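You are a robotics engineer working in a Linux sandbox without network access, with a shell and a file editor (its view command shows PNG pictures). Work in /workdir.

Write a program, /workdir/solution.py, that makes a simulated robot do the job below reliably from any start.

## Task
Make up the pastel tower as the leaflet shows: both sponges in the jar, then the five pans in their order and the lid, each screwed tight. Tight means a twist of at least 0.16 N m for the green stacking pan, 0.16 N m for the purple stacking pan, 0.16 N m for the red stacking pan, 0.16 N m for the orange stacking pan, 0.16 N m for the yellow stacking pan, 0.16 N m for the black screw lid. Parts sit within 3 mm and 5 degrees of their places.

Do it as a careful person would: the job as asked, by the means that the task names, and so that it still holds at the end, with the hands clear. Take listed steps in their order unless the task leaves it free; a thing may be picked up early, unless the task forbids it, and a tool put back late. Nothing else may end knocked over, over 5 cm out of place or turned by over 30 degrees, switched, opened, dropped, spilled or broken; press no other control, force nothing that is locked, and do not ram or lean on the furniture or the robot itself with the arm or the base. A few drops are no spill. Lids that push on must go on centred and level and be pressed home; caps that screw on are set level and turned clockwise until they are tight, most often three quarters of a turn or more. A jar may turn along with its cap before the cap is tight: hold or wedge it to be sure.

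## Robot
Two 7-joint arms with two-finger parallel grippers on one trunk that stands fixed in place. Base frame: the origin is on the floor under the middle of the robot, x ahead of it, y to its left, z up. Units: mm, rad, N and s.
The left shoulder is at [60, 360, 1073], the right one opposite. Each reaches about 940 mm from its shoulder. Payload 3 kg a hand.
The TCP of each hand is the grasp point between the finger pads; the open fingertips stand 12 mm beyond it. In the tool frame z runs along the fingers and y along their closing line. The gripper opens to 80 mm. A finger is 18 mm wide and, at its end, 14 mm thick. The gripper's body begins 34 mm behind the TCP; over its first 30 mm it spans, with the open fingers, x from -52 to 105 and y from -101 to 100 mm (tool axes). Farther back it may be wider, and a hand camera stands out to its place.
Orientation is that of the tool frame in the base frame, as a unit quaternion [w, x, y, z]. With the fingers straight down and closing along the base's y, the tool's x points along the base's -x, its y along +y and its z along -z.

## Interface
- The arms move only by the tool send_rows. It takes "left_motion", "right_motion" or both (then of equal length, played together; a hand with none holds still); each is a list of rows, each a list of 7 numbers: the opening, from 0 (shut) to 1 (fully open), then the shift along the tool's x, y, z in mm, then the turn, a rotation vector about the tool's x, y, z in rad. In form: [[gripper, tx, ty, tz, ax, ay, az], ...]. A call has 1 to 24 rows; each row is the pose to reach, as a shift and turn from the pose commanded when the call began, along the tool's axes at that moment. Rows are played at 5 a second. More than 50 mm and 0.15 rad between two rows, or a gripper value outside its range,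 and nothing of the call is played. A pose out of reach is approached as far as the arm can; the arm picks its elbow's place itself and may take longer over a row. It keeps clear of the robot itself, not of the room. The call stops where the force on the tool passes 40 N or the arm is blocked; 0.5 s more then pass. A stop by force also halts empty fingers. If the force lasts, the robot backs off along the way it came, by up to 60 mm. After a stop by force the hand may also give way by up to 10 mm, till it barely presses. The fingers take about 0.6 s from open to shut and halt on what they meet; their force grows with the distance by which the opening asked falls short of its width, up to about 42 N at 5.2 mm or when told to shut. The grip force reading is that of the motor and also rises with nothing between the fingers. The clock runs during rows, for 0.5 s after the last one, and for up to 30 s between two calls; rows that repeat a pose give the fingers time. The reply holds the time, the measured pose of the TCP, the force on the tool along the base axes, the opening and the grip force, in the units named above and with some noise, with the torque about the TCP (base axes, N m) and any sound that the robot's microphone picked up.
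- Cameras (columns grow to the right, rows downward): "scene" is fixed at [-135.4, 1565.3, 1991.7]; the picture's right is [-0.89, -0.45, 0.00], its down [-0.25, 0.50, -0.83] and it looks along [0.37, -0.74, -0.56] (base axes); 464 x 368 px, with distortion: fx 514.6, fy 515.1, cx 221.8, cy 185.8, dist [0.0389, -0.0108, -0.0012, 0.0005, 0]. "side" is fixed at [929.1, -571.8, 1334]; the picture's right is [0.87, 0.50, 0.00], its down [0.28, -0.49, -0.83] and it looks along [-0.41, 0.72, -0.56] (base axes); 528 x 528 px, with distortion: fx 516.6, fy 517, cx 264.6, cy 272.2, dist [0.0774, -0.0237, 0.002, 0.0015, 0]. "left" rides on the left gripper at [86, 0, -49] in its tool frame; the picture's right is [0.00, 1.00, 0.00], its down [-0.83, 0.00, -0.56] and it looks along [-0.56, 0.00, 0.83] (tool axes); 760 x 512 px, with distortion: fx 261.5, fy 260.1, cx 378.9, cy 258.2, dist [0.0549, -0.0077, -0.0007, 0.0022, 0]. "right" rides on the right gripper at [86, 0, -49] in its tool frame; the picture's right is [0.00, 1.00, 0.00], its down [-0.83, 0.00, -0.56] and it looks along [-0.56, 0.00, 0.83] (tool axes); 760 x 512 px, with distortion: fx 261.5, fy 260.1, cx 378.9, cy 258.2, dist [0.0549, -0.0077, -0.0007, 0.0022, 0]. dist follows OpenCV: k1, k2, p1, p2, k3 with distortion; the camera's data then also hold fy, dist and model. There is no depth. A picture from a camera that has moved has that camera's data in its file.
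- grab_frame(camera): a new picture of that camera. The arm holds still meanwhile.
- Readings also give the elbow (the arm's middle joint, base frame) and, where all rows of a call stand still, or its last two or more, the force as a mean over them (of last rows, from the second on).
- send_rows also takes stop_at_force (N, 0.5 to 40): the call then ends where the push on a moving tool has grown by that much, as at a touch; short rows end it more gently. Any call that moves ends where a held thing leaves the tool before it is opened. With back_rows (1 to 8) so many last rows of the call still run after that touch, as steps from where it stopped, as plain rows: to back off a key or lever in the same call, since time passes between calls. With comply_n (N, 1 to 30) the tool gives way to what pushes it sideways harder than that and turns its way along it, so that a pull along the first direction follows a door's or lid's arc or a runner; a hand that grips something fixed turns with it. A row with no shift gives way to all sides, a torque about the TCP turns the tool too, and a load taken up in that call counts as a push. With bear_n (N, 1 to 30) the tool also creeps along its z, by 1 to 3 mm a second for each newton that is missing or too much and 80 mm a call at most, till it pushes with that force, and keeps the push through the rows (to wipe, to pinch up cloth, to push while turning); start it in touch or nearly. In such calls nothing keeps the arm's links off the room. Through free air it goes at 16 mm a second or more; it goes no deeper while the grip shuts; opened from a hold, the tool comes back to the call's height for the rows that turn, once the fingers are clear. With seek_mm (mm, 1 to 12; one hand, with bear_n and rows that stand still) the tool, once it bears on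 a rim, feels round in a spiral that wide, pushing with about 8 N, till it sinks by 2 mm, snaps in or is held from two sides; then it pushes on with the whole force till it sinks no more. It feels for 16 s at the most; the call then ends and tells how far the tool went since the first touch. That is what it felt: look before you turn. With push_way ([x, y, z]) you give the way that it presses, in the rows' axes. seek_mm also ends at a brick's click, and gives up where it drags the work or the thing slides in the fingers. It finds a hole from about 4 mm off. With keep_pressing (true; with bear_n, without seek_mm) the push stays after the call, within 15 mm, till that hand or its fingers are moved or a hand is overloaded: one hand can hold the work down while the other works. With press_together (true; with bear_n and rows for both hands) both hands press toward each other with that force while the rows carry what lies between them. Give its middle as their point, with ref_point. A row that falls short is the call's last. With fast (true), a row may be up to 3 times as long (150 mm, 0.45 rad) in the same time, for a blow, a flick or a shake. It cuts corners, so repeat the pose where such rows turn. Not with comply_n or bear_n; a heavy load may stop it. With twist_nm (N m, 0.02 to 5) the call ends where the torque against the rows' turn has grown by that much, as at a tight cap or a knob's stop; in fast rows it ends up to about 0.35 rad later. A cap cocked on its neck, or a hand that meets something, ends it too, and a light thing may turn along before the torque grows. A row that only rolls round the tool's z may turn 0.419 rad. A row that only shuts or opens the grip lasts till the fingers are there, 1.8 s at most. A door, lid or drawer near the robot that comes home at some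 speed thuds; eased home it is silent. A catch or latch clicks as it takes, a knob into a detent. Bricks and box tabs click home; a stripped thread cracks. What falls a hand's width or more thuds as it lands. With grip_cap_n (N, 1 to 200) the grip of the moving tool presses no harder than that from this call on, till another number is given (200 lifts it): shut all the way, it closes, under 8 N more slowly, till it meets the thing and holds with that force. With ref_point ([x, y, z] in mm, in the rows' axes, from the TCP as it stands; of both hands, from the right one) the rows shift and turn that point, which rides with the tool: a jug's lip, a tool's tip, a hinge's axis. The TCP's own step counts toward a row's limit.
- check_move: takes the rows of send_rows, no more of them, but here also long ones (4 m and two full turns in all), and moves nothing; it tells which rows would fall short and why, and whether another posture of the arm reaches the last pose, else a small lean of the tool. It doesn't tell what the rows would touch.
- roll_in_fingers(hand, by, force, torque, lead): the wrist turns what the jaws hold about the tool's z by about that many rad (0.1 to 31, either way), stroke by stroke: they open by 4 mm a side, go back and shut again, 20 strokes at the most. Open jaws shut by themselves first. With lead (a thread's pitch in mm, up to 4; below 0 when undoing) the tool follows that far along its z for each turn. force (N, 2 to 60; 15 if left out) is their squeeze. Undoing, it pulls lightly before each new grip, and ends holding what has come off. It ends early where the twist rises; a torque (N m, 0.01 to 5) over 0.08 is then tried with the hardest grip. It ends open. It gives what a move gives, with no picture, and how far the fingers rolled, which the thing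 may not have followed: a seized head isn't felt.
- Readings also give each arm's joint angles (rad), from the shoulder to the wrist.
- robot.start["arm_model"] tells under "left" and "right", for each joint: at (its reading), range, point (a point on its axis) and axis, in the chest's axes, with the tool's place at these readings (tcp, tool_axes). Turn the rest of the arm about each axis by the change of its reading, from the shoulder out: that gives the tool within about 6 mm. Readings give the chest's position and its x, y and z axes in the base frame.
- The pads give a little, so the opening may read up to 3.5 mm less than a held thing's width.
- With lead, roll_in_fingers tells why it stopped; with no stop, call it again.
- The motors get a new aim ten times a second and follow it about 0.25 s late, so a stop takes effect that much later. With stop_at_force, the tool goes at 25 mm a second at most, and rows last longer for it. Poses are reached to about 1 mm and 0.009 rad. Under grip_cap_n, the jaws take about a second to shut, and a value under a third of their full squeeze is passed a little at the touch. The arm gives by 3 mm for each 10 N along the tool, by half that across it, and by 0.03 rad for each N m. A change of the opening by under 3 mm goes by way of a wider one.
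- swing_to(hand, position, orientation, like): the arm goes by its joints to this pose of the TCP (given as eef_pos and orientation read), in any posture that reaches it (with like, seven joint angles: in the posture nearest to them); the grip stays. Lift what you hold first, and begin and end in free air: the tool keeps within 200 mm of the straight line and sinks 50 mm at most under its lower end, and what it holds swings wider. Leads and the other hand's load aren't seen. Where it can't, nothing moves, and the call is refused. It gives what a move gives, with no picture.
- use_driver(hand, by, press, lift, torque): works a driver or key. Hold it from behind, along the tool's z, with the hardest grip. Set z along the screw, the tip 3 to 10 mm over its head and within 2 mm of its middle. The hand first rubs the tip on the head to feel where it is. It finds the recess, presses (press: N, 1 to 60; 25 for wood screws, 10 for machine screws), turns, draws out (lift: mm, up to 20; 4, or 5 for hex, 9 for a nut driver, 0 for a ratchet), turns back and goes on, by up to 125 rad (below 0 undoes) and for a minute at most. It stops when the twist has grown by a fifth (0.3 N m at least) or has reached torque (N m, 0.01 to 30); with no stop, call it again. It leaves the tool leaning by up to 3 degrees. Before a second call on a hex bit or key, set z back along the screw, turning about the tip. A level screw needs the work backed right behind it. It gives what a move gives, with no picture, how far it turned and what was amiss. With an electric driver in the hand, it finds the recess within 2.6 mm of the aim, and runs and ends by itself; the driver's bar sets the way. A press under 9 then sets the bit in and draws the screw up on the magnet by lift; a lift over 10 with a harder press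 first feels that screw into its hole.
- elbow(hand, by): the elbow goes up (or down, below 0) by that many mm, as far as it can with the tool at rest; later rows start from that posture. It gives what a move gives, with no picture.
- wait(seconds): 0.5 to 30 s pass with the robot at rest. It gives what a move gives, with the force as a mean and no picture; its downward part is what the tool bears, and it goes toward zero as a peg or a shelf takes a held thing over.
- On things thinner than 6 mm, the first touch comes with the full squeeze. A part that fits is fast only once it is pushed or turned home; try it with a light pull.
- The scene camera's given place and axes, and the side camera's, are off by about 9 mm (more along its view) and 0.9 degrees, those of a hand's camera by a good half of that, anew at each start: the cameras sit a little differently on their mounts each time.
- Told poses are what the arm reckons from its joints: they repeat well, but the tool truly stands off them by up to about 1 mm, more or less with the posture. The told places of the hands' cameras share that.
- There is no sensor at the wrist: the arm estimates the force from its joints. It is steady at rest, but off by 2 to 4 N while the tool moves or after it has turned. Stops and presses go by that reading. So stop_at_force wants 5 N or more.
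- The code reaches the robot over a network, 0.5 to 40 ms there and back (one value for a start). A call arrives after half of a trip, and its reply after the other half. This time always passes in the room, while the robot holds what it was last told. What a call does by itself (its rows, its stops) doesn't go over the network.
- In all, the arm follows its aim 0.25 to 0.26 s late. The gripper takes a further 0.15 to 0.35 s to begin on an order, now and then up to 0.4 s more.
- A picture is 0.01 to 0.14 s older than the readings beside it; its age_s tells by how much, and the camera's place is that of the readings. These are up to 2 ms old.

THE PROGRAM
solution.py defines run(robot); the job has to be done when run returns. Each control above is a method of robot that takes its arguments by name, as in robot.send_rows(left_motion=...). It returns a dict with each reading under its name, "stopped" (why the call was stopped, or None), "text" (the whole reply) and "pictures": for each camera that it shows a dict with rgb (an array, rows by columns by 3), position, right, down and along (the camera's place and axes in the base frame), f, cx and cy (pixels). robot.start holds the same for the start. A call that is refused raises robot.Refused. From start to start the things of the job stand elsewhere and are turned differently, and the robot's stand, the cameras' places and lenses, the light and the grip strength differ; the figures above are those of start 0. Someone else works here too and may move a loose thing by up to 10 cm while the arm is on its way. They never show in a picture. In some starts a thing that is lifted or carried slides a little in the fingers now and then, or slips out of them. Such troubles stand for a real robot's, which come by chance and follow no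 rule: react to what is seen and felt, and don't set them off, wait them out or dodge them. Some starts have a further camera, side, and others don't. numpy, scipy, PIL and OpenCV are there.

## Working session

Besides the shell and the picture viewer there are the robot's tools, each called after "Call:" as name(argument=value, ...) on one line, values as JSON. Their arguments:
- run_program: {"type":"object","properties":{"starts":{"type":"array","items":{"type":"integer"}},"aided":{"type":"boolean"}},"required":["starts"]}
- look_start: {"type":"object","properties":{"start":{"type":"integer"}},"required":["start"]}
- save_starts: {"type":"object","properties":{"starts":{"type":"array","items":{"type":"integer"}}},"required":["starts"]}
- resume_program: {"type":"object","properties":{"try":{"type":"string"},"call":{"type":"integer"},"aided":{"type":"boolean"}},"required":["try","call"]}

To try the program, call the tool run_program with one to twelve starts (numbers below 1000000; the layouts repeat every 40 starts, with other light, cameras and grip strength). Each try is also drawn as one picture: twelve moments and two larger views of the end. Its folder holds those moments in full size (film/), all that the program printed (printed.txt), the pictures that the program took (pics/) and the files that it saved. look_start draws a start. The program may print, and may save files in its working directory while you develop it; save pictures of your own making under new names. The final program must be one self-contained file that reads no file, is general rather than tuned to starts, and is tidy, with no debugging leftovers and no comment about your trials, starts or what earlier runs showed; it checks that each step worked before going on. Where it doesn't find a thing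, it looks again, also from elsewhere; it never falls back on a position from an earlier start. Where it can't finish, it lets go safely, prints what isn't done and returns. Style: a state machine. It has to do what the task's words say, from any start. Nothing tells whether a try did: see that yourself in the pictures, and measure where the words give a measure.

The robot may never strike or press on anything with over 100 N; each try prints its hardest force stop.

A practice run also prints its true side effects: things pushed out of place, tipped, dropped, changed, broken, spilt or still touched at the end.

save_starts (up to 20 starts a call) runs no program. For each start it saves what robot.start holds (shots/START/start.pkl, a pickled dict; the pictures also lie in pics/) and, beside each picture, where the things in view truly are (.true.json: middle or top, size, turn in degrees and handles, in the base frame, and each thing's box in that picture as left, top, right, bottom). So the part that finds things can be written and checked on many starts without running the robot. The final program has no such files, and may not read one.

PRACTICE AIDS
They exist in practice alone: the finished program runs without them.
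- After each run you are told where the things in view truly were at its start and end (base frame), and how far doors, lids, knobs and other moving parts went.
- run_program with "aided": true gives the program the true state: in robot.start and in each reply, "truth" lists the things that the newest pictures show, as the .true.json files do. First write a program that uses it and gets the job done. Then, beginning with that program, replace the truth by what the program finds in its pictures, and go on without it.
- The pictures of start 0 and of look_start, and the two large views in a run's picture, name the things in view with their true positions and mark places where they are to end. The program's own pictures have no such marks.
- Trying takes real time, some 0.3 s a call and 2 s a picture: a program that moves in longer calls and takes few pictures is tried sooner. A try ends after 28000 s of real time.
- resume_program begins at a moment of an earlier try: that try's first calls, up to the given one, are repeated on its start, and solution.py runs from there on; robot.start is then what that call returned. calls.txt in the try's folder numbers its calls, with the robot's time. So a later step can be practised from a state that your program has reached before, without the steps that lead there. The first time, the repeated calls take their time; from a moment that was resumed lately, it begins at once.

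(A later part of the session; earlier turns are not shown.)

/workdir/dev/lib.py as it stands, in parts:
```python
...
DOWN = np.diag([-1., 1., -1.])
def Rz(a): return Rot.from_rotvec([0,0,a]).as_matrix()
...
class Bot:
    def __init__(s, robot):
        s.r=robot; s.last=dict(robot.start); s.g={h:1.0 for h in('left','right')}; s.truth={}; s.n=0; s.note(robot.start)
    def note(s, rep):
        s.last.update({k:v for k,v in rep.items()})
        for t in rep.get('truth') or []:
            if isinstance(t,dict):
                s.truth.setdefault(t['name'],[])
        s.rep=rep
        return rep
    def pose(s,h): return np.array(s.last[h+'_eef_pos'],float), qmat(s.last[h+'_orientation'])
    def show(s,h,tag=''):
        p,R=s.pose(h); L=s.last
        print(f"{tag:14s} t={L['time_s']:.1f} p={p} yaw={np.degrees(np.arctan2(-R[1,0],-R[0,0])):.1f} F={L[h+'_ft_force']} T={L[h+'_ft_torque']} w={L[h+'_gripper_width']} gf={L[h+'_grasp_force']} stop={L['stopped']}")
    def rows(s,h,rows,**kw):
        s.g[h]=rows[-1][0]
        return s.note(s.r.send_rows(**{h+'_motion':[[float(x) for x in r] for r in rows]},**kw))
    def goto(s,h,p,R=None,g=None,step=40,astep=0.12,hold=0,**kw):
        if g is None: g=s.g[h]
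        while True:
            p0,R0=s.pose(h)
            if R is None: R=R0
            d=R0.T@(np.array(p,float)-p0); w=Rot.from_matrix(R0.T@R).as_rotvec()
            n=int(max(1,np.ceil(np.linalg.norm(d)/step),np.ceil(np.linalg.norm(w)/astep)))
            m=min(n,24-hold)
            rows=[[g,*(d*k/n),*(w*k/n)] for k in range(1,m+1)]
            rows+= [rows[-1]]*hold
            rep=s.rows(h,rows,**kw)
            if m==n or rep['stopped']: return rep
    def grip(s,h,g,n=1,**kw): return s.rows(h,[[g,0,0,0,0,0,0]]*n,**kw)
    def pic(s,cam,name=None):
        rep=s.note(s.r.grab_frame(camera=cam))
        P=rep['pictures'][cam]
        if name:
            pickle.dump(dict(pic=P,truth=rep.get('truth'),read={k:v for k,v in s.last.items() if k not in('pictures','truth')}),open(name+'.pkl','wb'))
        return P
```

View /workdir/v/a.jpg

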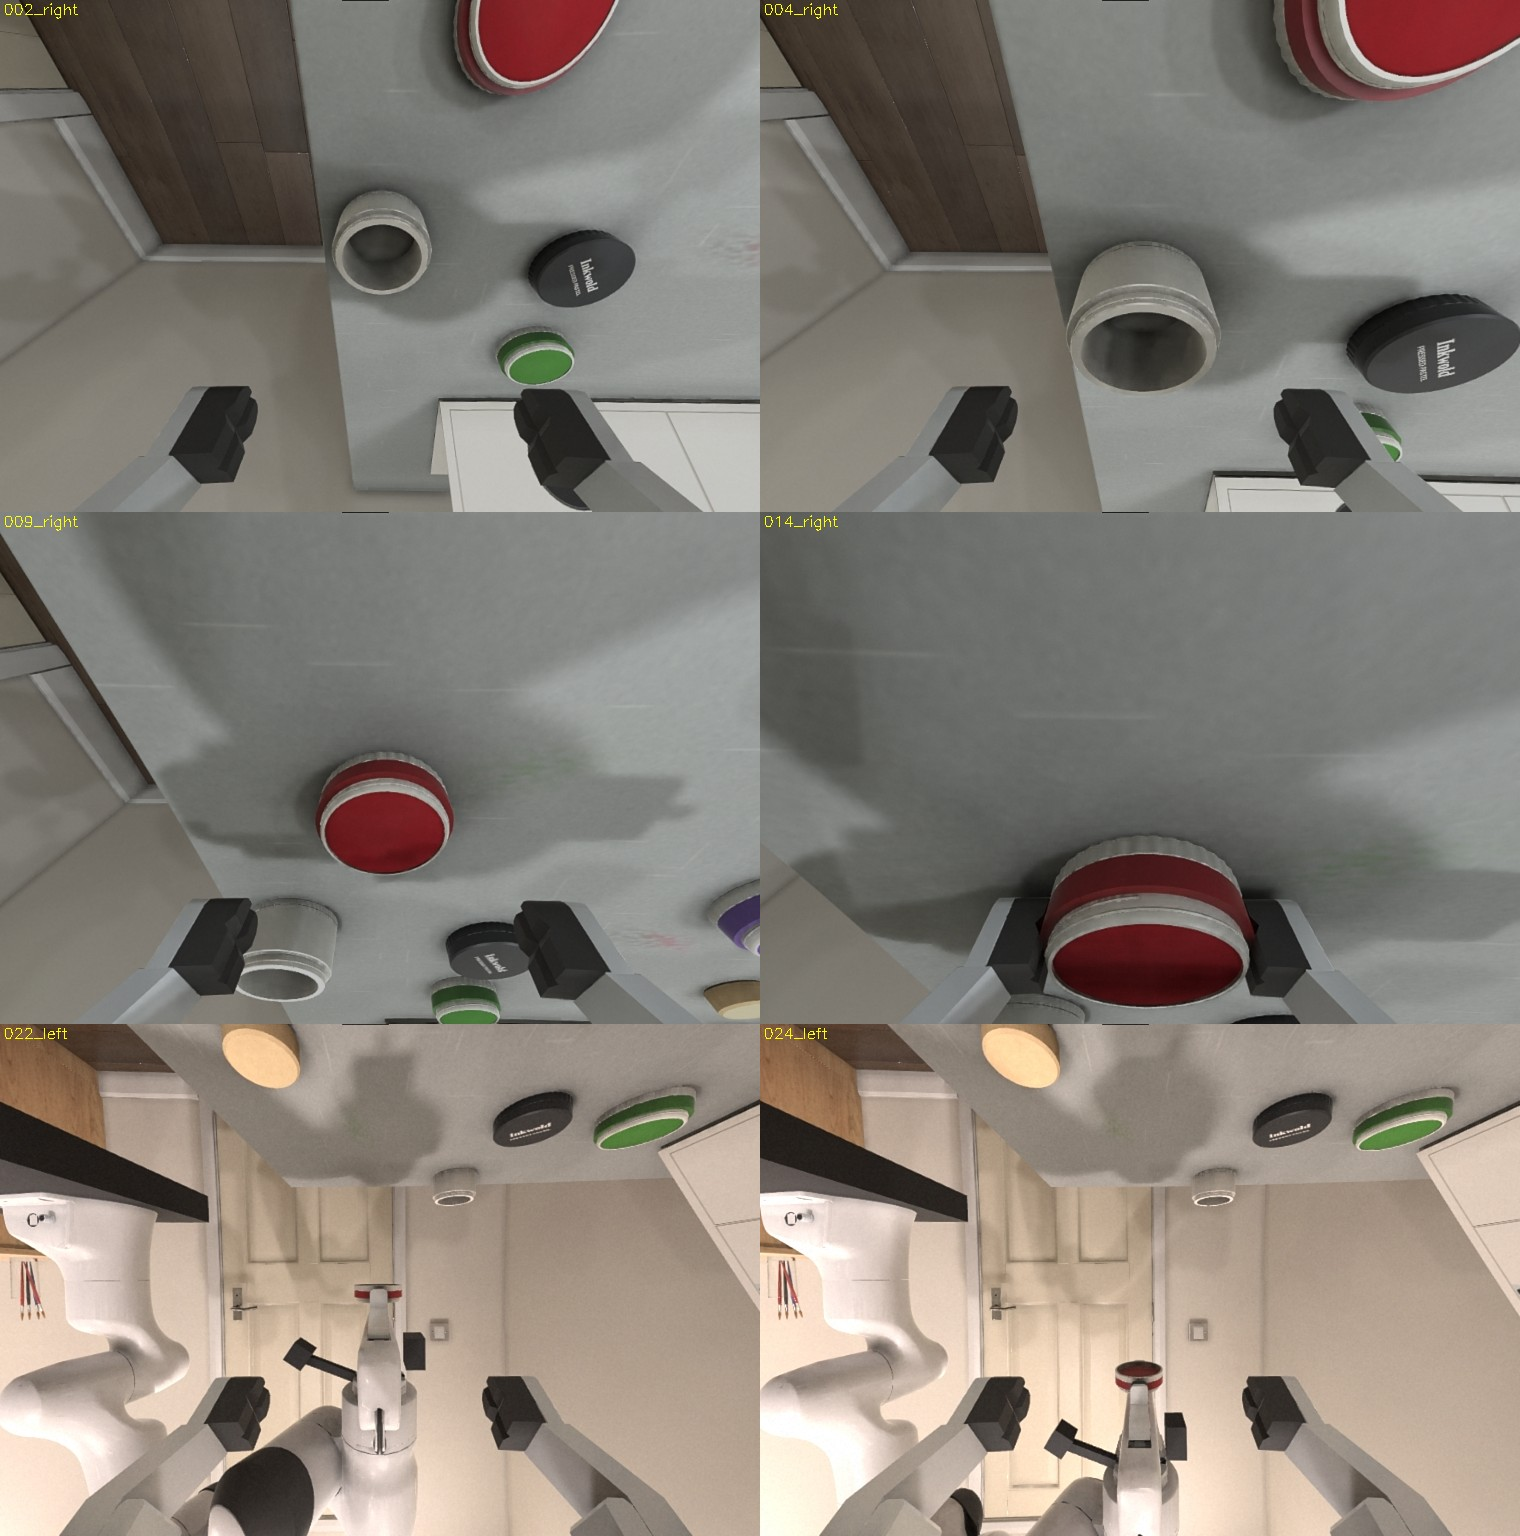

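```bash
cd /workdir; cat > dev/e2.py <<'E'
def tr(b,cam,names):
    b.pic(cam)
    for t in b.rep['truth']:
        if any(n in t['name'] for n in names): print('     ',t['name'],t['centre'],t['yaw'],t['tilt'],t['foot_top_z'])
def extra(b):
    print('   >>',[l for l in b.rep['text'].split('\n') if not l.startswith(('left_','right_','chest','time_s'))])
def run(robot):
    b=Bot(robot); h='right'
    T={}
    for t in robot.start['truth']: T.setdefault(t['name'],[]).append(np.array(t['centre']))
    jar=T['sponge jar'][0]
    b.goto('left',[450,350,1050],DOWN)
    for sp in T['round tinting sponge']:
        b.goto(h,[sp[0],sp[1],830],DOWN,g=0.8)
        b.goto(h,[sp[0],sp[1],760],DOWN,step=20); b.goto(h,[sp[0],sp[1],759],DOWN); b.show(h,'at sponge')
        b.grip(h,0,grip_cap_n=8); b.show(h,'gripped')
        b.goto(h,[sp[0],sp[1],830],DOWN); tr(b,h,['sponge'])
        b.goto(h,[jar[0],jar[1],830],DOWN)
        b.goto(h,[jar[0],jar[1],800],DOWN); b.goto(h,[jar[0],jar[1],799],DOWN); tr(b,h,['sponge'])
        b.goto(h,[jar[0],jar[1],780],DOWN,step=2,stop_at_force=6); b.show(h,'down'); extra(b); tr(b,h,['sponge'])
        b.grip(h,0.6,n=3); extra(b);  tr(b,h,['sponge'])
        b.goto(h,[jar[0],jar[1],850],DOWN); tr(b,h,['sponge'])
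    for name in ['green stacking pan']:
        p=T[name][0]
        b.goto(h,[p[0],p[1],850],DOWN,g=1)
        b.goto(h,[p[0],p[1],758],DOWN,step=20); b.goto(h,[p[0],p[1],756],DOWN); b.show(h,'at pan')
        b.grip(h,0,grip_cap_n=200); b.show(h,'gripped')
        b.goto(h,[p[0],p[1],840],DOWN)
        R=Rz(1.5)@DOWN
        b.goto(h,[jar[0],jar[1],840],R)
        b.goto(h,[jar[0],jar[1],800],R); b.goto(h,[jar[0],jar[1],796],R); b.show(h,'over'); tr(b,h,['jar','green'])
        b.goto(h,[jar[0],jar[1],776],R,step=1,stop_at_force=6); b.show(h,'down'); extra(b); tr(b,h,['jar','green'])
        for k in range(8):
            b.rows(h,[[0,0,0,0,0,0,0.1*i] for i in range(1,8)],bear_n=8); b.show(h,'turn'); extra(b); tr(b,h,['jar','green'])
E
cat dev/lib.py dev/e2.py > solution.py
```

```text
(no output)
```

Call:
run_program(starts=[25], aided=true)

```text
start 25: the program ran to its end; ended at 58 s after 60 calls; force stops 0; side effects: tower green is still touched; picture: runs/005_start25/film.png
truly, at the start (base frame, mm): sponge jar middle [536.0, -95.0, 757.0], turned 135.0 degrees; round tinting sponge middle [490.0, -15.0, 747.0], turned 1.0 degrees; round tinting sponge middle [630.0, -175.0, 747.0], turned -86.0 degrees; green stacking pan middle [600.0, -285.0, 750.0], turned 88.0 degrees; purple stacking pan middle [632.0, -19.0, 750.0], turned 150.0 degrees; red stacking pan middle [722.0, -143.0, 750.0], turned 171.0 degrees; orange stacking pan middle [725.0, 179.0, 750.0], turned -82.0 degrees; yellow stacking pan middle [478.0, 92.0, 750.0], turned 100.0 degrees; black screw lid middle [647.0, 83.0, 746.0], turned -121.0 degrees; small petal middle [492.0, 300.0, 772.0], turned 0.0 degrees; crepe leaf middle [614.0, 315.0, 770.0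], turned 0.0 degrees; small petal middle [492.0, 350.0, 772.0], turned 0.0 degrees; small petal middle [492.0, 400.0, 772.0], turned 0.0 degrees; crepe leaf middle [614.0, 385.0, 770.0], turned 0.0 degrees; petal drying bar middle [588.0, 350.0, 750.0], turned -90.0 degrees; petal drying bar middle [478.0, 400.0, 750.0], turned -90.0 degrees
truly, at the end (base frame, mm): sponge jar middle [537.0, -85.0, 757.0], turned -28.0 degrees; round tinting sponge middle [538.0, -87.0, 751.0], turned -162.0 degrees; round tinting sponge middle [538.0, -85.0, 765.0], turned 111.0 degrees; green stacking pan middle [536.0, -95.0, 783.0], turned -48.0 degrees; purple stacking pan middle [632.0, -19.0, 750.0], turned 150.0 degrees; red stacking pan middle [722.0, -143.0, 750.0], turned 171.0 degrees; orange stacking pan middle [725.0, 179.0, 750.0], turned -82.0 degrees; yellow stacking pan middle [478.0, 92.0, 750.0], turned 100.0 degrees; black screw lid middle [647.0, 83.0, 746.0], turned -121.0 degrees; small petal middle [492.0, 350.0, 772.0], turned 0.0 degrees; small petal middle [492.0, 400.0, 772.0], turned 0.0 degrees; small petal middle [492.0, 300.0, 772.0], turned 0.0 degrees; small petal middle [492.0, 450.0, 772.0], turned 0.0 degrees; petal drying bar middle [478.0, 400.0, 750.0], turned -90.0 degrees; small petal middle [492.0, 500.0, 772.0], turned 0.0 degrees; crepe leaf middle [614.0, 385.0, 770.0], turned 0.0 degrees
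] 103.0 0 [740.0, 774.0]
      green stacking pan [538.0, -95.0, 783.0] 94.0 1 [773.0, 793.0]
turn           t=51.2 p=[537.3 -94.9 789.5] yaw=-34.3 F=[0.4, -2.3, 6.4] T=[-0.15, -0.09, 0.13] w=55.1 gf=36.2 stop=None
   >> ["right joints allow a turn about the tool's z of: [1.571, -5.411]"]
      sponge jar [527.0, -93.0, 757.0] 72.0 0 [740.0, 774.0]
      green stacking pan [537.0, -95.0, 783.0] 54.0 1 [773.0, 793.0]
turn           t=53.1 p=[537.3 -94.5 789.5] yaw=-74.3 F=[1.8, -1.1, 4.3] T=[-0.02, 0.12, 0.09] w=55.1 gf=35.9 stop=None
   >> ["right joints allow a turn about the tool's z of: [0.873, -6.109]"]
      sponge jar [531.0, -86.0, 757.0] 33.0 0 [740.0, 774.0]
      green stacking pan [537.0, -95.0, 783.0] 14.0 1 [772.0, 793.0]
turn           t=55.1 p=[536.6 -95.3 789.5] yaw=-114.7 F=[-1.8, -1.9, 8.4] T=[-0.22, 0.04, 0.22] w=55.1 gf=35.9 stop=None
   >> ["right joints allow a turn about the tool's z of: [0.175, -6.283]"]
      sponge jar [536.0, -85.0, 757.0] -7.0 0 [740.0, 773.0]
      green stacking pan [536.0, -95.0, 783.0] -27.0 1 [772.0, 794.0]
turn           t=56.4 p=[537.  -94.8 789.6] yaw=-136.3 F=[-0.9, -3.4, 7.8] T=[-0.39, 0.05, 0.16] w=55.1 gf=36.1 stop=None
   >> ['right hand out of reach, approached as far as the arm can: row 4 (row 4: joint 7 at its end (1 is at the shoulder); short by 0.0 mm and 0.017 rad)', "right joints allow a turn about the tool's z of: [0.0, -5.76]"]
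      sponge jar [537.0, -85.0, 757.0] -28.0 0 [740.0, 774.0]
      green stacking pan [536.0, -95.0, 783.0] -48.0 1 [772.0, 794.0]
turn           t=57.2 p=[537.  -94.9 789.5] yaw=-136.3 F=[-0.6, -2.3, 6.3] T=[-0.19, 0.03, 0.17] w=55.1 gf=35.5 stop=None
   >> ['right hand out of reach, approached as far as the arm can: row 1 (row 1: joint 7 at its end (1 is at the shoulder); short by 0.0 mm and 0.105 rad)', "right joints allow a turn about the tool's z of: [0.0, -5.76]"]
      sponge jar [537.0, -85.0, 757.0] -28.0 0 [740.0, 774.0]
      green stacking pan [536.0, -95.0, 783.0] -48.0 1 [772.0, 794.0]
turn           t=57.9 p=[537.  -94.9 789.5] yaw=-136.3 F=[-0.5, -2.0, 7.1] T=[-0.13, 0.07, 0.2] w=55.1 gf=36.4 stop=None
   >> ['right hand out of reach, approached as far as the arm can: row 1 (row 1: joint 7 at its end (1 is at the shoulder); short by 0.0 mm and 0.105 rad)', "right joints allow a turn about the tool's z of: [0.0, -5.76]"]
      sponge jar [537.0, -85.0, 757.0] -28.0 0 [740.0, 774.0]
      green stacking pan [536.0, -95.0, 783.0] -48.0 1 [772.0, 794.0]
```

```bash
cd /workdir; head -62 runs/005_start25/printed.txt | cut -c1-260; cat runs/005_start25/calls.txt | tr '\n' ';'; P=runs/005_start25/pics; ls $P | grep right.png | tr '\n' ' '
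```

```text
at sponge      t=5.9 p=[489.3 -15.3 758.1] yaw=-0.2 F=[2.2, -1.2, -0.5] T=[0.15, 0.14, -0.06] w=64.0 gf=0.1 stop=None
gripped        t=8.6 p=[489.9 -14.9 759. ] yaw=-0.2 F=[0.9, 0.0, -0.7] T=[0.1, -0.05, 0.09] w=37.7 gf=10.1 stop=None
      sponge jar [536.0, -95.0, 757.0] 135.0 0 [740.0, 774.0]
      round tinting sponge [489.0, -15.0, 818.0] 1.0 1 [810.0, 825.0]
      round tinting sponge [630.0, -175.0, 747.0] -86.0 0 [740.0, 754.0]
      sponge jar [536.0, -95.0, 757.0] 135.0 0 [740.0, 774.0]
      round tinting sponge [537.0, -95.0, 786.0] 1.0 1 [779.0, 794.0]
      round tinting sponge [630.0, -175.0, 747.0] -86.0 0 [740.0, 754.0]
down           t=14.4 p=[536.4 -94.9 786. ] yaw=0.5 F=[0.3, -0.1, 0.9] T=[0.12, -0.01, -0.09] w=37.7 gf=9.6 stop=stopped in row 9 (right hand): the force on the tool changed by as much as was asked; the commanded pose now lies on the row's line, as far along a
   >> ["right joints allow a turn about the tool's z of: [2.269, -4.887]", "stopped in row 9 (right hand): the force on the tool changed by as much as was asked; the commanded pose now lies on the row's line, as far along as the tool got"]
      sponge jar [536.0, -95.0, 757.0] 135.0 0 [740.0, 774.0]
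      round tinting sponge [536.0, -95.0, 774.0] 1.0 1 [767.0, 782.0]
      round tinting sponge [630.0, -175.0, 747.0] -86.0 0 [740.0, 754.0]
   >> ["right joints allow a turn about the tool's z of: [2.269, -4.887]"]
      sponge jar [536.0, -97.0, 757.0] 135.0 0 [740.0, 774.0]
      round tinting sponge [536.0, -94.0, 751.0] 1.0 0 [744.0, 758.0]
      round tinting sponge [630.0, -175.0, 747.0] -86.0 0 [740.0, 754.0]
      sponge jar [536.0, -97.0, 757.0] 135.0 0 [740.0, 774.0]
      round tinting sponge [536.0, -94.0, 751.0] 1.0 0 [744.0, 758.0]
      round tinting sponge [630.0, -175.0, 747.0] -86.0 0 [740.0, 754.0]
at sponge      t=20.3 p=[ 630.4 -175.4  760.3] yaw=-0.0 F=[0.3, 1.2, 1.0] T=[-0.08, 0.12, -0.01] w=63.6 gf=0.1 stop=None
gripped        t=22.8 p=[ 630.4 -175.5  760.3] yaw=-0.0 F=[0.6, 1.4, 0.9] T=[-0.06, 0.07, -0.03] w=38.1 gf=5.3 stop=None
      sponge jar [536.0, -97.0, 757.0] 135.0 0 [740.0, 774.0]
      round tinting sponge [536.0, -94.0, 751.0] 1.0 0 [744.0, 758.0]
      round tinting sponge [630.0, -175.0, 817.0] -86.0 0 [810.0, 824.0]
      sponge jar [536.0, -97.0, 757.0] 135.0 0 [740.0, 774.0]
      round tinting sponge [536.0, -94.0, 751.0] 1.0 0 [744.0, 758.0]
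      round tinting sponge [536.0, -95.0, 785.0] -86.0 0 [778.0, 792.0]
down           t=29.2 p=[536.2 -94.6 786.2] yaw=-0.0 F=[-0.2, -1.0, -1.4] T=[0.07, -0.05, 0.07] w=38.1 gf=5.8 stop=stopped in row 10 (right hand): the force on the tool changed by as much as was asked; the commanded pose now lies on the row's line, as far alon
   >> ["right joints allow a turn about the tool's z of: [2.269, -4.887]", "stopped in row 10 (right hand): the force on the tool changed by as much as was asked; the commanded pose now lies on the row's line, as far along as the tool got"]
      sponge jar [537.0, -97.0, 757.0] 135.0 0 [740.0, 774.0]
      round tinting sponge [537.0, -94.0, 751.0] 1.0 0 [744.0, 758.0]
      round tinting sponge [536.0, -94.0, 773.0] -86.0 0 [766.0, 780.0]
   >> ["right joints allow a turn about the tool's z of: [2.269, -4.887]"]
      sponge jar [537.0, -98.0, 757.0] 135.0 0 [740.0, 774.0]
      round tinting sponge [537.0, -96.0, 751.0] 2.0 0 [744.0, 758.0]
      round tinting sponge [536.0, -98.0, 765.0] -85.0 0 [758.0, 772.0]
      sponge jar [537.0, -98.0, 757.0] 135.0 0 [740.0, 774.0]
      round tinting sponge [537.0, -96.0, 751.0] 2.0 0 [744.0, 758.0]
      round tinting sponge [536.0, -98.0, 765.0] -85.0 0 [758.0, 772.0]
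at pan         t=35.5 p=[ 599.  -285.7  756.4] yaw=-0.3 F=[-1.6, 0.5, -0.6] T=[-0.14, -0.15, 0.17] w=79.9 gf=0.1 stop=None
gripped        t=37.1 p=[ 599.5 -284.9  756.4] yaw=-0.3 F=[-1.0, 0.5, -1.0] T=[-0.09, -0.06, 0.02] w=55.1 gf=35.9 stop=None
over           t=42.9 p=[536.2 -94.4 796.3] yaw=85.8 F=[-1.9, 0.4, -2.1] T=[0.06, -0.12, -0.01] w=55.1 gf=36.3 stop=None
      sponge jar [537.0, -98.0, 757.0] 135.0 0 [740.0, 774.0]
      green stacking pan [536.0, -94.0, 790.0] 174.0 1 [779.0, 800.0]
down           t=45.2 p=[536.2 -94.  789.6] yaw=85.8 F=[4.1, -1.1, 2.4] T=[0.3, 0.3, -0.06] w=55.1 gf=36.4 stop=stopped in row 9 (right hand): the force on the tool changed by as much as was asked; the commanded pose now lies on the row's line, as far along as
   >> ["right joints allow a turn about the tool's z of: [3.84, -3.316]", "stopped in row 9 (right hand): the force on the tool changed by as much as was asked; the commanded pose now lies on the row's line, as far along as the tool got"]
      sponge jar [537.0, -98.0, 757.0] 135.0 0 [740.0, 774.0]
      green stacking pan [536.0, -93.0, 783.0] 174.0 1 [773.0, 793.0]
turn           t=47.3 p=[537.5 -94.9 789.4] yaw=45.9 F=[2.7, 0.1, 5.5] T=[-0.08, 0.22, 0.09] w=55.1 gf=36.5 stop=None
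   >> ["right joints allow a turn about the tool's z of: [3.142, -4.014]"]
      sponge jar [536.0, -99.0, 757.0] 129.0 0 [740.0, 774.0]
      green stacking pan [537.0, -94.0, 783.0] 134.0 1 [772.0, 793.0]
turn           t=49.2 p=[537.6 -95.1 789.5] yaw=5.8 F=[3.3, 0.0, 9.6] T=[-0.27, 0.19, 0.15] w=55.1 gf=35.6 stop=None
   >> ["right joints allow a turn about the tool's z of: [2.443, -4.712]"]
      sponge jar [532.0, -99.0, 757.0] 103.0 0 [740.0, 774.0]
      green stacking pan [538.0, -95.0, 783.0] 94.0 1 [773.0, 793.0]
turn           t=51.2 p=[537.3 -94.9 789.5] yaw=-34.3 F=[0.4, -2.3, 6.4] T=[-0.15, -0.09, 0.13] w=55.1 gf=36.2 stop=None
   >> ["right joints allow a turn about the tool's z of: [1.571, -5.411]"]
      sponge jar [527.0, -93.0, 757.0] 72.0 0 [740.0, 774.0]
      green stacking pan [537.0, -95.0, 783.0] 54.0 1 [773.0, 793.0]
turn           t=53.1 p=[537.3 -94.5 789.5] yaw=-74.3 F=[1.8, -1.1, 4.3] T=[-0.02, 0.12, 0.09] w=55.1 gf=35.9 stop=None
1 1.6 s send_rows;2 3.9 s send_rows;3 5.2 s send_rows;4 5.9 s send_rows;5 8.6 s send_rows;6 9.5 s send_rows;7 9.6 s grab_frame;8 10.7 s send_rows;9 11.4 s send_rows;10 12.1 s send_rows;11 12.1 s grab_frame;12 14.4 s send_rows;13 14.5 s grab_frame;14 15.8 s send_rows;15 15.8 s grab_frame;16 16.8 s send_rows;17 16.8 s grab_frame;18 18.1 s send_rows;19 19.6 s send_rows;20 20.3 s send_rows;21 22.8 s send_rows;22 23.9 s send_rows;23 23.9 s grab_frame;24 25.2 s send_rows;25 25.9 s send_rows;26 26.6 s send_rows;27 26.7 s grab_frame;28 29.2 s send_rows;29 29.2 s grab_frame;30 30.5 s send_rows;31 30.5 s grab_frame;32 31.5 s send_rows;33 31.5 s grab_frame;34 33.2 s send_rows;35 34.7 s send_rows;36 35.5 s send_rows;37 37.1 s send_rows;38 38.2 s send_rows;39 41.3 s send_rows;40 42.2 s send_rows;41 42.9 s send_rows;42 43.0 s grab_frame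;43 45.2 s send_rows;44 45.2 s grab_frame;45 47.3 s send_rows;46 47.3 s grab_frame;47 49.2 s send_rows;48 49.2 s grab_frame;49 51.2 s send_rows;50 51.2 s grab_frame;51 53.1 s send_rows;52 53.1 s grab_frame;53 55.1 s send_rows;54 55.1 s grab_frame;55 56.4 s send_rows;56 56.4 s grab_frame;57 57.2 s send_rows;58 57.2 s grab_frame;59 57.9 s send_rows;60 57.9 s grab_frame;000_right.png 008_right.png 013_right.png 015_right.png 018_right.png 020_right.png 027_right.png 031_right.png 034_right.png 036_right.png 038_right.png 049_right.png 051_right.png 054_right.png 056_right.png 058_right.png 061_right.png 063_right.png 065_right.png 067_right.png 069_right.png 
```

```bash
cd /workdir; python3 - <<'E'
s=open('dev/lib.py').read()
s=s.replace("""s.n=0; s.note(robot.start)""","""s.n=0; s.note(robot.start); s.cmd={h:s.pose(h) for h in('left','right')}
        for h in s.g:
            if s.last[h+'_grasp_force']>3: s.g[h]=0.0""")
s=s.replace("""        return s.note(s.r.send_rows(**{h+'_motion':[[float(x) for x in r] for r in rows]},**kw))""",
"""        rep=s.note(s.r.send_rows(**{h+'_motion':[[float(x) for x in r] for r in rows]},**kw))
        p0,R0=s.cmd[h]; r=np.array(rows[-1],float)
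        if rep['stopped'] or 'out of reach' in rep['text'] or any(k in kw for k in('bear_n','comply_n')): s.cmd[h]=s.pose(h)
        else: s.cmd[h]=(p0+R0@r[1:4],R0@Rot.from_rotvec(r[4:]).as_matrix())
        return rep""")
s=s.replace("""            p0,R0=s.pose(h)
            if R is None""","""            p0,R0=s.cmd[h]
            if R is None""")
s=s.replace("stop={L['stopped']}","stop={(L['stopped'] or '')[:90]}")
s+='''
def tr(b,cam,names,name=None):
    b.pic(cam,name); out={}
    for t in b.rep['truth']:
        if any(n in t['name'] for n in names): out[t['name']]=t
    print('      ',' | '.join(f"{k[:8]} {t['centre']} y{t['yaw']} t{t['tilt']} {t['foot_top_z']}" for k,t in out.items()))
    return out
def extra(b):
    x=[l for l in b.rep['text'].split('\\n') if not l.startswith(('left_','right_','chest','time_s','right joints','left joints'))]
    if x: print('   >>',x)
'''
open('dev/lib.py','w').write(s)
E
cat > dev/e3.py <<'E'
def run(robot):
    b=Bot(robot); h='right'
    for name,p in [('green',(600,-285))]:
        b.goto(h,[p[0],p[1],850],DOWN,g=1)
        b.goto(h,[p[0],p[1],754],DOWN,step=20,hold=2); b.show(h,'at pan')
        b.grip(h,0,grip_cap_n=200); b.show(h,'gripped')
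        b.goto(h,[p[0],p[1],840],DOWN)
        R=Rz(2.6)@DOWN
        jar=[537,-98]
        b.goto(h,[jar[0],jar[1],840],R)
        b.goto(h,[jar[0],jar[1],794],R,hold=3); b.show(h,'over'); t=tr(b,h,['jar',name])
        d=np.array(t['sponge jar']['centre'])-t[name+' stacking pan']['centre']; d[2]=0
        b.goto(h,b.cmd[h][0]+d,hold=3); b.show(h,'over'); t=tr(b,h,['jar',name])
        b.goto(h,b.cmd[h][0]-[0,0,20],R,step=1,stop_at_force=6); b.show(h,'down'); extra(b); tr(b,h,['jar',name])
        for k in range(9):
            b.rows(h,[[0,0,0,0,0,0,0.1*i] for i in range(1,6)],bear_n=8); b.show(h,'turn'); extra(b); tr(b,h,['jar',name])
E
cat dev/lib.py dev/e3.py > solution.py
```

```text
(no output)
```

Call:
resume_program(try="runs/005_start25", call=33, aided=true)

```text
start 25: the program ran to its end; ended at 63 s after 29 calls; force stops 0; side effects: tower green is still touched; picture: runs/006_start25/film.png
truly, at the start (base frame, mm): sponge jar middle [536.0, -95.0, 757.0], turned 135.0 degrees; round tinting sponge middle [490.0, -15.0, 747.0], turned 1.0 degrees; round tinting sponge middle [630.0, -175.0, 747.0], turned -86.0 degrees; green stacking pan middle [600.0, -285.0, 750.0], turned 88.0 degrees; purple stacking pan middle [632.0, -19.0, 750.0], turned 150.0 degrees; red stacking pan middle [722.0, -143.0, 750.0], turned 171.0 degrees; orange stacking pan middle [725.0, 179.0, 750.0], turned -82.0 degrees; yellow stacking pan middle [478.0, 92.0, 750.0], turned 100.0 degrees; black screw lid middle [647.0, 83.0, 746.0], turned -121.0 degrees; small petal middle [492.0, 300.0, 772.0], turned 0.0 degrees; crepe leaf middle [614.0, 315.0, 770.0], turned 0.0 degrees; small petal middle [492.0, 350.0, 772.0], turned 0.0 degrees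; small petal middle [492.0, 400.0, 772.0], turned 0.0 degrees; crepe leaf middle [614.0, 385.0, 770.0], turned 0.0 degrees; petal drying bar middle [588.0, 350.0, 750.0], turned -90.0 degrees; petal drying bar middle [478.0, 400.0, 750.0], turned -90.0 degrees
truly, at the end (base frame, mm): sponge jar middle [538.0, -97.0, 757.0], turned 125.0 degrees; round tinting sponge middle [539.0, -95.0, 751.0], turned -9.0 degrees; round tinting sponge middle [537.0, -96.0, 765.0], turned -96.0 degrees; green stacking pan middle [538.0, -97.0, 779.0], turned -21.0 degrees; purple stacking pan middle [632.0, -19.0, 750.0], turned 150.0 degrees; red stacking pan middle [722.0, -143.0, 750.0], turned 171.0 degrees; orange stacking pan middle [725.0, 179.0, 750.0], turned -82.0 degrees; yellow stacking pan middle [478.0, 92.0, 750.0], turned 100.0 degrees; black screw lid middle [647.0, 83.0, 746.0], turned -121.0 degrees; small petal middle [492.0, 350.0, 772.0], turned 0.0 degrees; small petal middle [492.0, 300.0, 772.0], turned 0.0 degrees; small petal middle [492.0, 400.0, 772.0], turned 0.0 degrees; small petal middle [492.0, 450.0, 772.0], turned 0.0 degrees; petal drying bar middle [478.0, 400.0, 750.0], turned -90.0 degrees; small petal middle [492.0, 500.0, 772.0], turned 0.0 degrees; crepe leaf middle [614.0, 315.0, 770.0], turned 0.0 degrees
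t hand): the force on the tool changed by as much as was asked; the
   >> ["stopped in row 13 (right hand): the force on the tool changed by as much as was asked; the commanded pose now lies on the row's line, as far along as the tool got"]
       sponge j [537.0, -98.0, 757.0] y135.0 t0 [740.0, 774.0] | green st [537.0, -98.0, 780.0] y-123.0 t0 [771.0, 790.0]
turn           t=50.5 p=[537.9 -97.3 785. ] yaw=120.4 F=[-4.0, 0.7, 9.2] T=[0.0, -0.36, 0.04] w=54.8 gf=35.7 stop=
       sponge j [538.0, -97.0, 757.0] y132.0 t0 [740.0, 773.0] | green st [538.0, -97.0, 780.0] y-152.0 t0 [770.0, 790.0]
turn           t=52.0 p=[538.2 -97.  784.8] yaw=91.8 F=[-2.7, -1.3, 6.3] T=[-0.07, -0.21, 0.09] w=54.8 gf=36.1 stop=
       sponge j [538.0, -97.0, 757.0] y131.0 t0 [740.0, 774.0] | green st [538.0, -97.0, 780.0] y179.0 t0 [770.0, 790.0]
turn           t=53.6 p=[538.2 -97.2 784.6] yaw=63.2 F=[-2.4, 1.1, 10.0] T=[-0.35, -0.15, 0.17] w=54.8 gf=36.4 stop=
       sponge j [538.0, -97.0, 757.0] y130.0 t0 [740.0, 773.0] | green st [538.0, -97.0, 780.0] y151.0 t0 [770.0, 790.0]
turn           t=55.2 p=[538.2 -97.4 784.5] yaw=34.6 F=[-3.6, 1.1, 7.8] T=[-0.49, -0.44, 0.24] w=54.8 gf=35.7 stop=
       sponge j [538.0, -97.0, 757.0] y128.0 t0 [740.0, 773.0] | green st [538.0, -97.0, 780.0] y122.0 t0 [770.0, 789.0]
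turn           t=56.7 p=[538.2 -97.5 784.3] yaw=5.8 F=[-4.0, -2.5, 9.8] T=[-0.58, -0.36, 0.2] w=54.8 gf=36.5 stop=
       sponge j [538.0, -97.0, 757.0] y127.0 t0 [740.0, 773.0] | green st [538.0, -97.0, 779.0] y94.0 t0 [769.0, 789.0]
turn           t=58.2 p=[538.2 -97.6 784.2] yaw=-22.6 F=[-2.0, -0.7, 6.0] T=[-0.56, -0.1, 0.23] w=54.8 gf=36.0 stop=
       sponge j [538.0, -97.0, 757.0] y126.0 t0 [740.0, 774.0] | green st [538.0, -97.0, 779.0] y65.0 t0 [769.0, 789.0]
turn           t=59.8 p=[538.3 -97.6 784. ] yaw=-51.6 F=[-4.5, -1.4, 7.2] T=[-0.49, -0.38, 0.17] w=54.8 gf=36.3 stop=
       sponge j [538.0, -97.0, 757.0] y126.0 t0 [740.0, 774.0] | green st [538.0, -97.0, 779.0] y36.0 t0 [769.0, 789.0]
turn           t=61.4 p=[538.5 -97.5 783.7] yaw=-80.0 F=[-7.0, -0.8, 8.9] T=[-0.77, -0.66, 0.21] w=54.8 gf=35.8 stop=
       sponge j [538.0, -97.0, 757.0] y125.0 t0 [740.0, 774.0] | green st [538.0, -97.0, 779.0] y8.0 t0 [769.0, 789.0]
turn           t=62.9 p=[538.4 -97.4 783.5] yaw=-109.0 F=[-5.0, -0.2, 6.8] T=[-0.93, -0.54, 0.31] w=54.8 gf=36.0 stop=
       sponge j [538.0, -97.0, 757.0] y125.0 t0 [740.0, 773.0] | green st [538.0, -97.0, 779.0] y-21.0 t0 [769.0, 788.0]
```

```bash
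cd /workdir; head -8 runs/006_start25/printed.txt | cut -c1-220; tail -3 runs/006_start25/calls.txt
cat > dev/e4.py <<'E'
def run(robot):
    b=Bot(robot); h='right'; name='green'
    b.grip(h,0.85,n=3); b.show(h,'open'); tr(b,h,['jar',name])
    p=b.cmd[h][0]
    b.goto(h,[538,-97,783],Rz(0.3)@DOWN,hold=2)
    b.goto(h,[538,-97,783],Rz(2.0)@DOWN,hold=2);  b.show(h,'back'); tr(b,h,['jar',name])
    b.grip(h,0); b.show(h,'shut'); tr(b,h,['jar',name])
    b.grip(h,0,n=8,bear_n=25); b.show(h,'bear'); extra(b); tr(b,h,['jar',name])
    for k in range(14):
        b.rows(h,[[0,0,0,0,0,0,0.05*i] for i in range(1,6)],bear_n=25); b.show(h,'turn'); extra(b); tr(b,h,['jar',name])
E
cat dev/lib.py dev/e4.py > solution.py
```

```text
at pan         t=35.1 p=[ 600.3 -285.2  754.6] yaw=0.2 F=[-0.8, 0.3, -0.5] T=[-0.08, 0.01, 0.04] w=79.9 gf=0.1 stop=
gripped        t=36.8 p=[ 600.3 -285.1  754.7] yaw=0.2 F=[-1.0, 0.4, -0.6] T=[-0.13, -0.04, 0.13] w=55.1 gf=35.9 stop=
over           t=44.5 p=[537.1 -98.2 794.3] yaw=149.1 F=[3.1, 0.1, -0.7] T=[0.35, 0.41, -0.05] w=54.8 gf=35.9 stop=
       sponge j [537.0, -98.0, 757.0] y135.0 t0 [740.0, 774.0] | green st [537.0, -98.0, 789.0] y-123.0 t0 [780.0, 799.0]
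over           t=45.8 p=[537.1 -98.2 794.3] yaw=149.1 F=[3.4, -0.3, -0.3] T=[0.46, 0.41, -0.08] w=54.8 gf=36.1 stop=
       sponge j [537.0, -98.0, 757.0] y135.0 t0 [740.0, 774.0] | green st [537.0, -98.0, 789.0] y-123.0 t0 [780.0, 799.0]
down           t=49.0 p=[537.  -98.4 785.3] yaw=149.1 F=[-2.8, 0.5, 0.4] T=[-0.02, -0.38, 0.07] w=54.8 gf=35.3 stop=stopped in row 13 (right hand): the force on the tool changed by as much as was asked; the
   >> ["stopped in row 13 (right hand): the force on the tool changed by as much as was asked; the commanded pose now lies on the row's line, as far along as the tool got"]
60 61.4 s grab_frame
61 62.9 s send_rows
62 62.9 s grab_frame
```

Call:
resume_program(try="runs/006_start25", call=62, aided=true)

```text
start 25: the program ran to its end; ended at 100 s after 37 calls; force stops 0; side effects: tower jar is still touched; tower green is still touched; picture: runs/007_start25/film.png
truly, at the start (base frame, mm): sponge jar middle [536.0, -95.0, 757.0], turned 135.0 degrees; round tinting sponge middle [490.0, -15.0, 747.0], turned 1.0 degrees; round tinting sponge middle [630.0, -175.0, 747.0], turned -86.0 degrees; green stacking pan middle [600.0, -285.0, 750.0], turned 88.0 degrees; purple stacking pan middle [632.0, -19.0, 750.0], turned 150.0 degrees; red stacking pan middle [722.0, -143.0, 750.0], turned 171.0 degrees; orange stacking pan middle [725.0, 179.0, 750.0], turned -82.0 degrees; yellow stacking pan middle [478.0, 92.0, 750.0], turned 100.0 degrees; black screw lid middle [647.0, 83.0, 746.0], turned -121.0 degrees; small petal middle [492.0, 300.0, 772.0], turned 0.0 degrees; crepe leaf middle [614.0, 315.0, 770.0], turned 0.0 degrees; small petal middle [492.0, 350.0, 772.0], turned 0.0 degrees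; small petal middle [492.0, 400.0, 772.0], turned 0.0 degrees; crepe leaf middle [614.0, 385.0, 770.0], turned 0.0 degrees; petal drying bar middle [588.0, 350.0, 750.0], turned -90.0 degrees; petal drying bar middle [478.0, 400.0, 750.0], turned -90.0 degrees
truly, at the end (base frame, mm): sponge jar middle [540.0, -96.0, 757.0], turned -75.0 degrees; round tinting sponge middle [541.0, -96.0, 765.0], turned 65.0 degrees; green stacking pan middle [540.0, -96.0, 778.0], turned 139.0 degrees; purple stacking pan middle [632.0, -19.0, 750.0], turned 150.0 degrees; red stacking pan middle [722.0, -143.0, 750.0], turned 171.0 degrees; orange stacking pan middle [725.0, 179.0, 750.0], turned -82.0 degrees; yellow stacking pan middle [478.0, 92.0, 750.0], turned 100.0 degrees; black screw lid middle [647.0, 83.0, 746.0], turned -121.0 degrees; small petal middle [492.0, 350.0, 772.0], turned 0.0 degrees; small petal middle [492.0, 400.0, 772.0], turned 0.0 degrees; small petal middle [492.0, 300.0, 772.0], turned 0.0 degrees; small petal middle [492.0, 450.0, 772.0], turned 0.0 degrees; petal drying bar middle [478.0, 400.0, 750.0], turned -90.0 degrees; small petal middle [492.0, 500.0, 772.0], turned 0.0 degrees; crepe leaf middle [614.0, 385.0, 770.0], turned 0.0 degrees; crepe leaf middle [614.0, 315.0, 770.0], turned 0.0 degrees
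onge j [540.0, -96.0, 757.0] y68.0 t0 [740.0, 773.0] | green st [540.0, -96.0, 778.0] y-78.0 t0 [769.0, 788.0]
turn           t=85.7 p=[541.  -96.3 779. ] yaw=43.7 F=[-0.8, 0.5, 23.0] T=[-0.58, -0.11, 0.24] w=54.8 gf=35.2 stop=
       sponge j [540.0, -96.0, 757.0] y54.0 t0 [740.0, 773.0] | green st [540.0, -96.0, 778.0] y-92.0 t0 [769.0, 788.0]
turn           t=87.2 p=[540.8 -95.7 778.8] yaw=29.1 F=[0.0, 1.0, 23.7] T=[-0.46, -0.08, 0.27] w=54.8 gf=36.1 stop=
       sponge j [540.0, -95.0, 757.0] y39.0 t0 [740.0, 773.0] | green st [540.0, -95.0, 778.0] y-107.0 t0 [769.0, 788.0]
turn           t=88.8 p=[540.7 -95.4 778.8] yaw=15.1 F=[-3.3, -0.7, 24.5] T=[-0.69, -0.39, 0.21] w=54.8 gf=36.0 stop=
       sponge j [540.0, -95.0, 757.0] y25.0 t0 [740.0, 773.0] | green st [540.0, -95.0, 778.0] y-121.0 t0 [769.0, 788.0]
turn           t=90.3 p=[541.2 -95.8 778.8] yaw=0.7 F=[-3.5, -1.1, 27.8] T=[-0.52, -0.43, 0.27] w=54.8 gf=36.3 stop=
       sponge j [541.0, -95.0, 757.0] y11.0 t0 [740.0, 773.0] | green st [541.0, -96.0, 778.0] y-135.0 t0 [768.0, 788.0]
turn           t=91.9 p=[541.2 -95.7 778.8] yaw=-13.8 F=[-3.0, 1.8, 23.4] T=[-0.72, -0.37, 0.21] w=54.8 gf=35.8 stop=
       sponge j [541.0, -95.0, 757.0] y-4.0 t0 [740.0, 773.0] | green st [541.0, -95.0, 778.0] y-150.0 t0 [768.0, 788.0]
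turn           t=93.5 p=[540.9 -95.7 778.8] yaw=-28.1 F=[-1.7, -1.7, 24.2] T=[-0.76, -0.29, 0.29] w=54.8 gf=36.3 stop=
       sponge j [541.0, -95.0, 757.0] y-18.0 t0 [740.0, 773.0] | green st [541.0, -95.0, 778.0] y-164.0 t0 [768.0, 788.0]
turn           t=95.0 p=[540.8 -95.8 778.8] yaw=-42.6 F=[-5.3, 0.0, 26.4] T=[-0.62, -0.55, 0.32] w=54.8 gf=36.1 stop=
       sponge j [540.0, -95.0, 757.0] y-32.0 t0 [740.0, 773.0] | green st [540.0, -96.0, 778.0] y-178.0 t0 [768.0, 788.0]
turn           t=96.6 p=[540.7 -96.2 778.9] yaw=-56.8 F=[-1.1, -0.5, 25.9] T=[-0.93, -0.15, 0.23] w=54.8 gf=36.0 stop=
       sponge j [540.0, -96.0, 757.0] y-46.0 t0 [740.0, 773.0] | green st [540.0, -96.0, 778.0] y167.0 t0 [768.0, 788.0]
turn           t=98.1 p=[540.4 -95.9 778.8] yaw=-71.2 F=[-3.4, -1.9, 24.4] T=[-0.91, -0.4, 0.3] w=54.8 gf=36.1 stop=
       sponge j [540.0, -96.0, 757.0] y-61.0 t0 [740.0, 773.0] | green st [540.0, -96.0, 778.0] y153.0 t0 [768.0, 788.0]
turn           t=99.7 p=[540.3 -96.2 778.8] yaw=-85.4 F=[-3.5, -3.5, 26.9] T=[-0.75, -0.31, 0.39] w=54.8 gf=35.8 stop=
       sponge j [540.0, -96.0, 757.0] y-75.0 t0 [740.0, 773.0] | green st [540.0, -96.0, 778.0] y139.0 t0 [768.0, 788.0]
```

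```bash
cd /workdir; head -20 runs/007_start25/printed.txt | cut -c1-220; ls runs/007_start25/pics | tail -40 | grep png | tr '\n' ' '
```

```text
open           t=64.9 p=[538.3 -97.3 783.5] yaw=-108.8 F=[-5.7, 0.4, -0.9] T=[-0.82, -0.66, 0.21] w=68.1 gf=0.0 stop=
       sponge j [538.0, -97.0, 757.0] y125.0 t0 [740.0, 773.0] | green st [538.0, -97.0, 779.0] y-21.0 t0 [769.0, 788.0]
back           t=73.6 p=[536.9 -98.1 779.3] yaw=114.7 F=[-4.2, -0.4, -1.3] T=[-0.07, -0.42, 0.03] w=68.1 gf=0.2 stop=
       sponge j [538.0, -97.0, 757.0] y125.0 t0 [740.0, 773.0] | green st [538.0, -97.0, 779.0] y-21.0 t0 [769.0, 788.0]
shut           t=75.5 p=[536.9 -98.  779.4] yaw=115.0 F=[-4.0, 0.6, -0.9] T=[-0.29, -0.42, 0.07] w=54.8 gf=36.2 stop=
       sponge j [536.0, -98.0, 757.0] y125.0 t0 [740.0, 774.0] | green st [536.0, -98.0, 779.0] y-21.0 t0 [769.0, 788.0]
bear           t=77.6 p=[538.3 -97.  779. ] yaw=115.0 F=[-7.5, -4.3, 23.5] T=[-0.2, -0.21, 0.06] w=54.8 gf=35.6 stop=
       sponge j [538.0, -97.0, 757.0] y125.0 t0 [740.0, 773.0] | green st [538.0, -97.0, 778.0] y-21.0 t0 [769.0, 788.0]
turn           t=79.2 p=[540.  -96.8 779.2] yaw=100.9 F=[-2.7, -2.9, 23.5] T=[-0.11, 0.0, 0.2] w=54.8 gf=36.2 stop=
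       sponge j [540.0, -96.0, 757.0] y111.0 t0 [740.0, 773.0] | green st [540.0, -96.0, 778.0] y-35.0 t0 [768.0, 788.0]
turn           t=80.8 p=[540.3 -96.2 778.7] yaw=86.5 F=[-1.6, 1.5, 24.6] T=[-0.24, -0.12, 0.19] w=54.8 gf=35.8 stop=
       sponge j [540.0, -96.0, 757.0] y97.0 t0 [740.0, 773.0] | green st [540.0, -96.0, 778.0] y-49.0 t0 [768.0, 788.0]
turn           t=82.6 p=[540.7 -96.3 778.7] yaw=72.2 F=[-2.0, -2.4, 26.7] T=[-0.22, -0.34, 0.2] w=54.8 gf=36.4 stop=
       sponge j [540.0, -96.0, 757.0] y82.0 t0 [740.0, 773.0] | green st [540.0, -96.0, 778.0] y-64.0 t0 [769.0, 788.0]
turn           t=84.1 p=[540.6 -96.4 778.7] yaw=57.9 F=[-2.7, -0.5, 23.0] T=[-0.23, -0.36, 0.2] w=54.8 gf=36.3 stop=
       sponge j [540.0, -96.0, 757.0] y68.0 t0 [740.0, 773.0] | green st [540.0, -96.0, 778.0] y-78.0 t0 [769.0, 788.0]
turn           t=85.7 p=[541.  -96.3 779. ] yaw=43.7 F=[-0.8, 0.5, 23.0] T=[-0.58, -0.11, 0.24] w=54.8 gf=35.2 stop=
       sponge j [540.0, -96.0, 757.0] y54.0 t0 [740.0, 773.0] | green st [540.0, -96.0, 778.0] y-92.0 t0 [769.0, 788.0]
turn           t=87.2 p=[540.8 -95.7 778.8] yaw=29.1 F=[0.0, 1.0, 23.7] T=[-0.46, -0.08, 0.27] w=54.8 gf=36.1 stop=
       sponge j [540.0, -95.0, 757.0] y39.0 t0 [740.0, 773.0] | green st [540.0, -95.0, 778.0] y-107.0 t0 [769.0, 788.0]
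075_right.png 077_right.png 081_right.png 084_right.png 086_right.png 088_right.png 091_right.png 093_right.png 095_right.png 097_right.png 100_right.png 102_right.png 104_right.png 106_right.png 109_right.png 111_right.png 113_right.png 115_right.png 118_right.png 
```

```bash
cd /workdir; cat >> dev/lib.py <<'E'
def settle(b,h,p,R,n=2):
    for k in range(n):
        b.cmd[h]=b.pose(h); b.goto(h,p,R,hold=3)
def tq(b,h,n=8):
    v=[]
    for k in range(n):
        b.note(b.r.wait(seconds=0.5)); v.append(b.last[h+'_ft_torque'][2])
    return f"Tz {np.mean(v):.3f} sd {np.std(v):.3f} {v}"
E
cat > dev/e4.py <<'E'
def run(robot):
    b=Bot(robot); h='right'; name='green'
    b.grip(h,0.85,n=3); b.show(h,'open'); extra(b)
    b.goto(h,[538,-97,795],Rz(0.3)@DOWN,hold=2); b.show(h,'up')
    settle(b,h,[538,-97,784],Rz(2.0)@DOWN);  b.show(h,'back')
    print(tq(b,h))
    b.grip(h,0); b.show(h,'shut'); tr(b,h,['jar',name])
    b.grip(h,0,n=8,bear_n=30); b.show(h,'bear'); extra(b); tr(b,h,['jar',name])
    for k in range(8):
        b.rows(h,[[0,0,0,0,0,0,0.05*i] for i in range(1,6)],bear_n=30); b.show(h,'turn'); extra(b); tr(b,h,['jar',name])
    print(tq(b,h))
    for tw in (0.1,0.15,0.2,0.25,0.3):
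        b.rows(h,[[0,0,0,0,0,0,-0.01*i] for i in range(1,4)],bear_n=30)
        b.rows(h,[[0,0,0,0,0,0,0.02*i] for i in range(1,16)],bear_n=30,twist_nm=tw); b.show(h,f'tw{tw}'); extra(b); tr(b,h,['jar',name])
E
cat dev/lib.py dev/e4.py > solution.py
```

```text
(no output)
```

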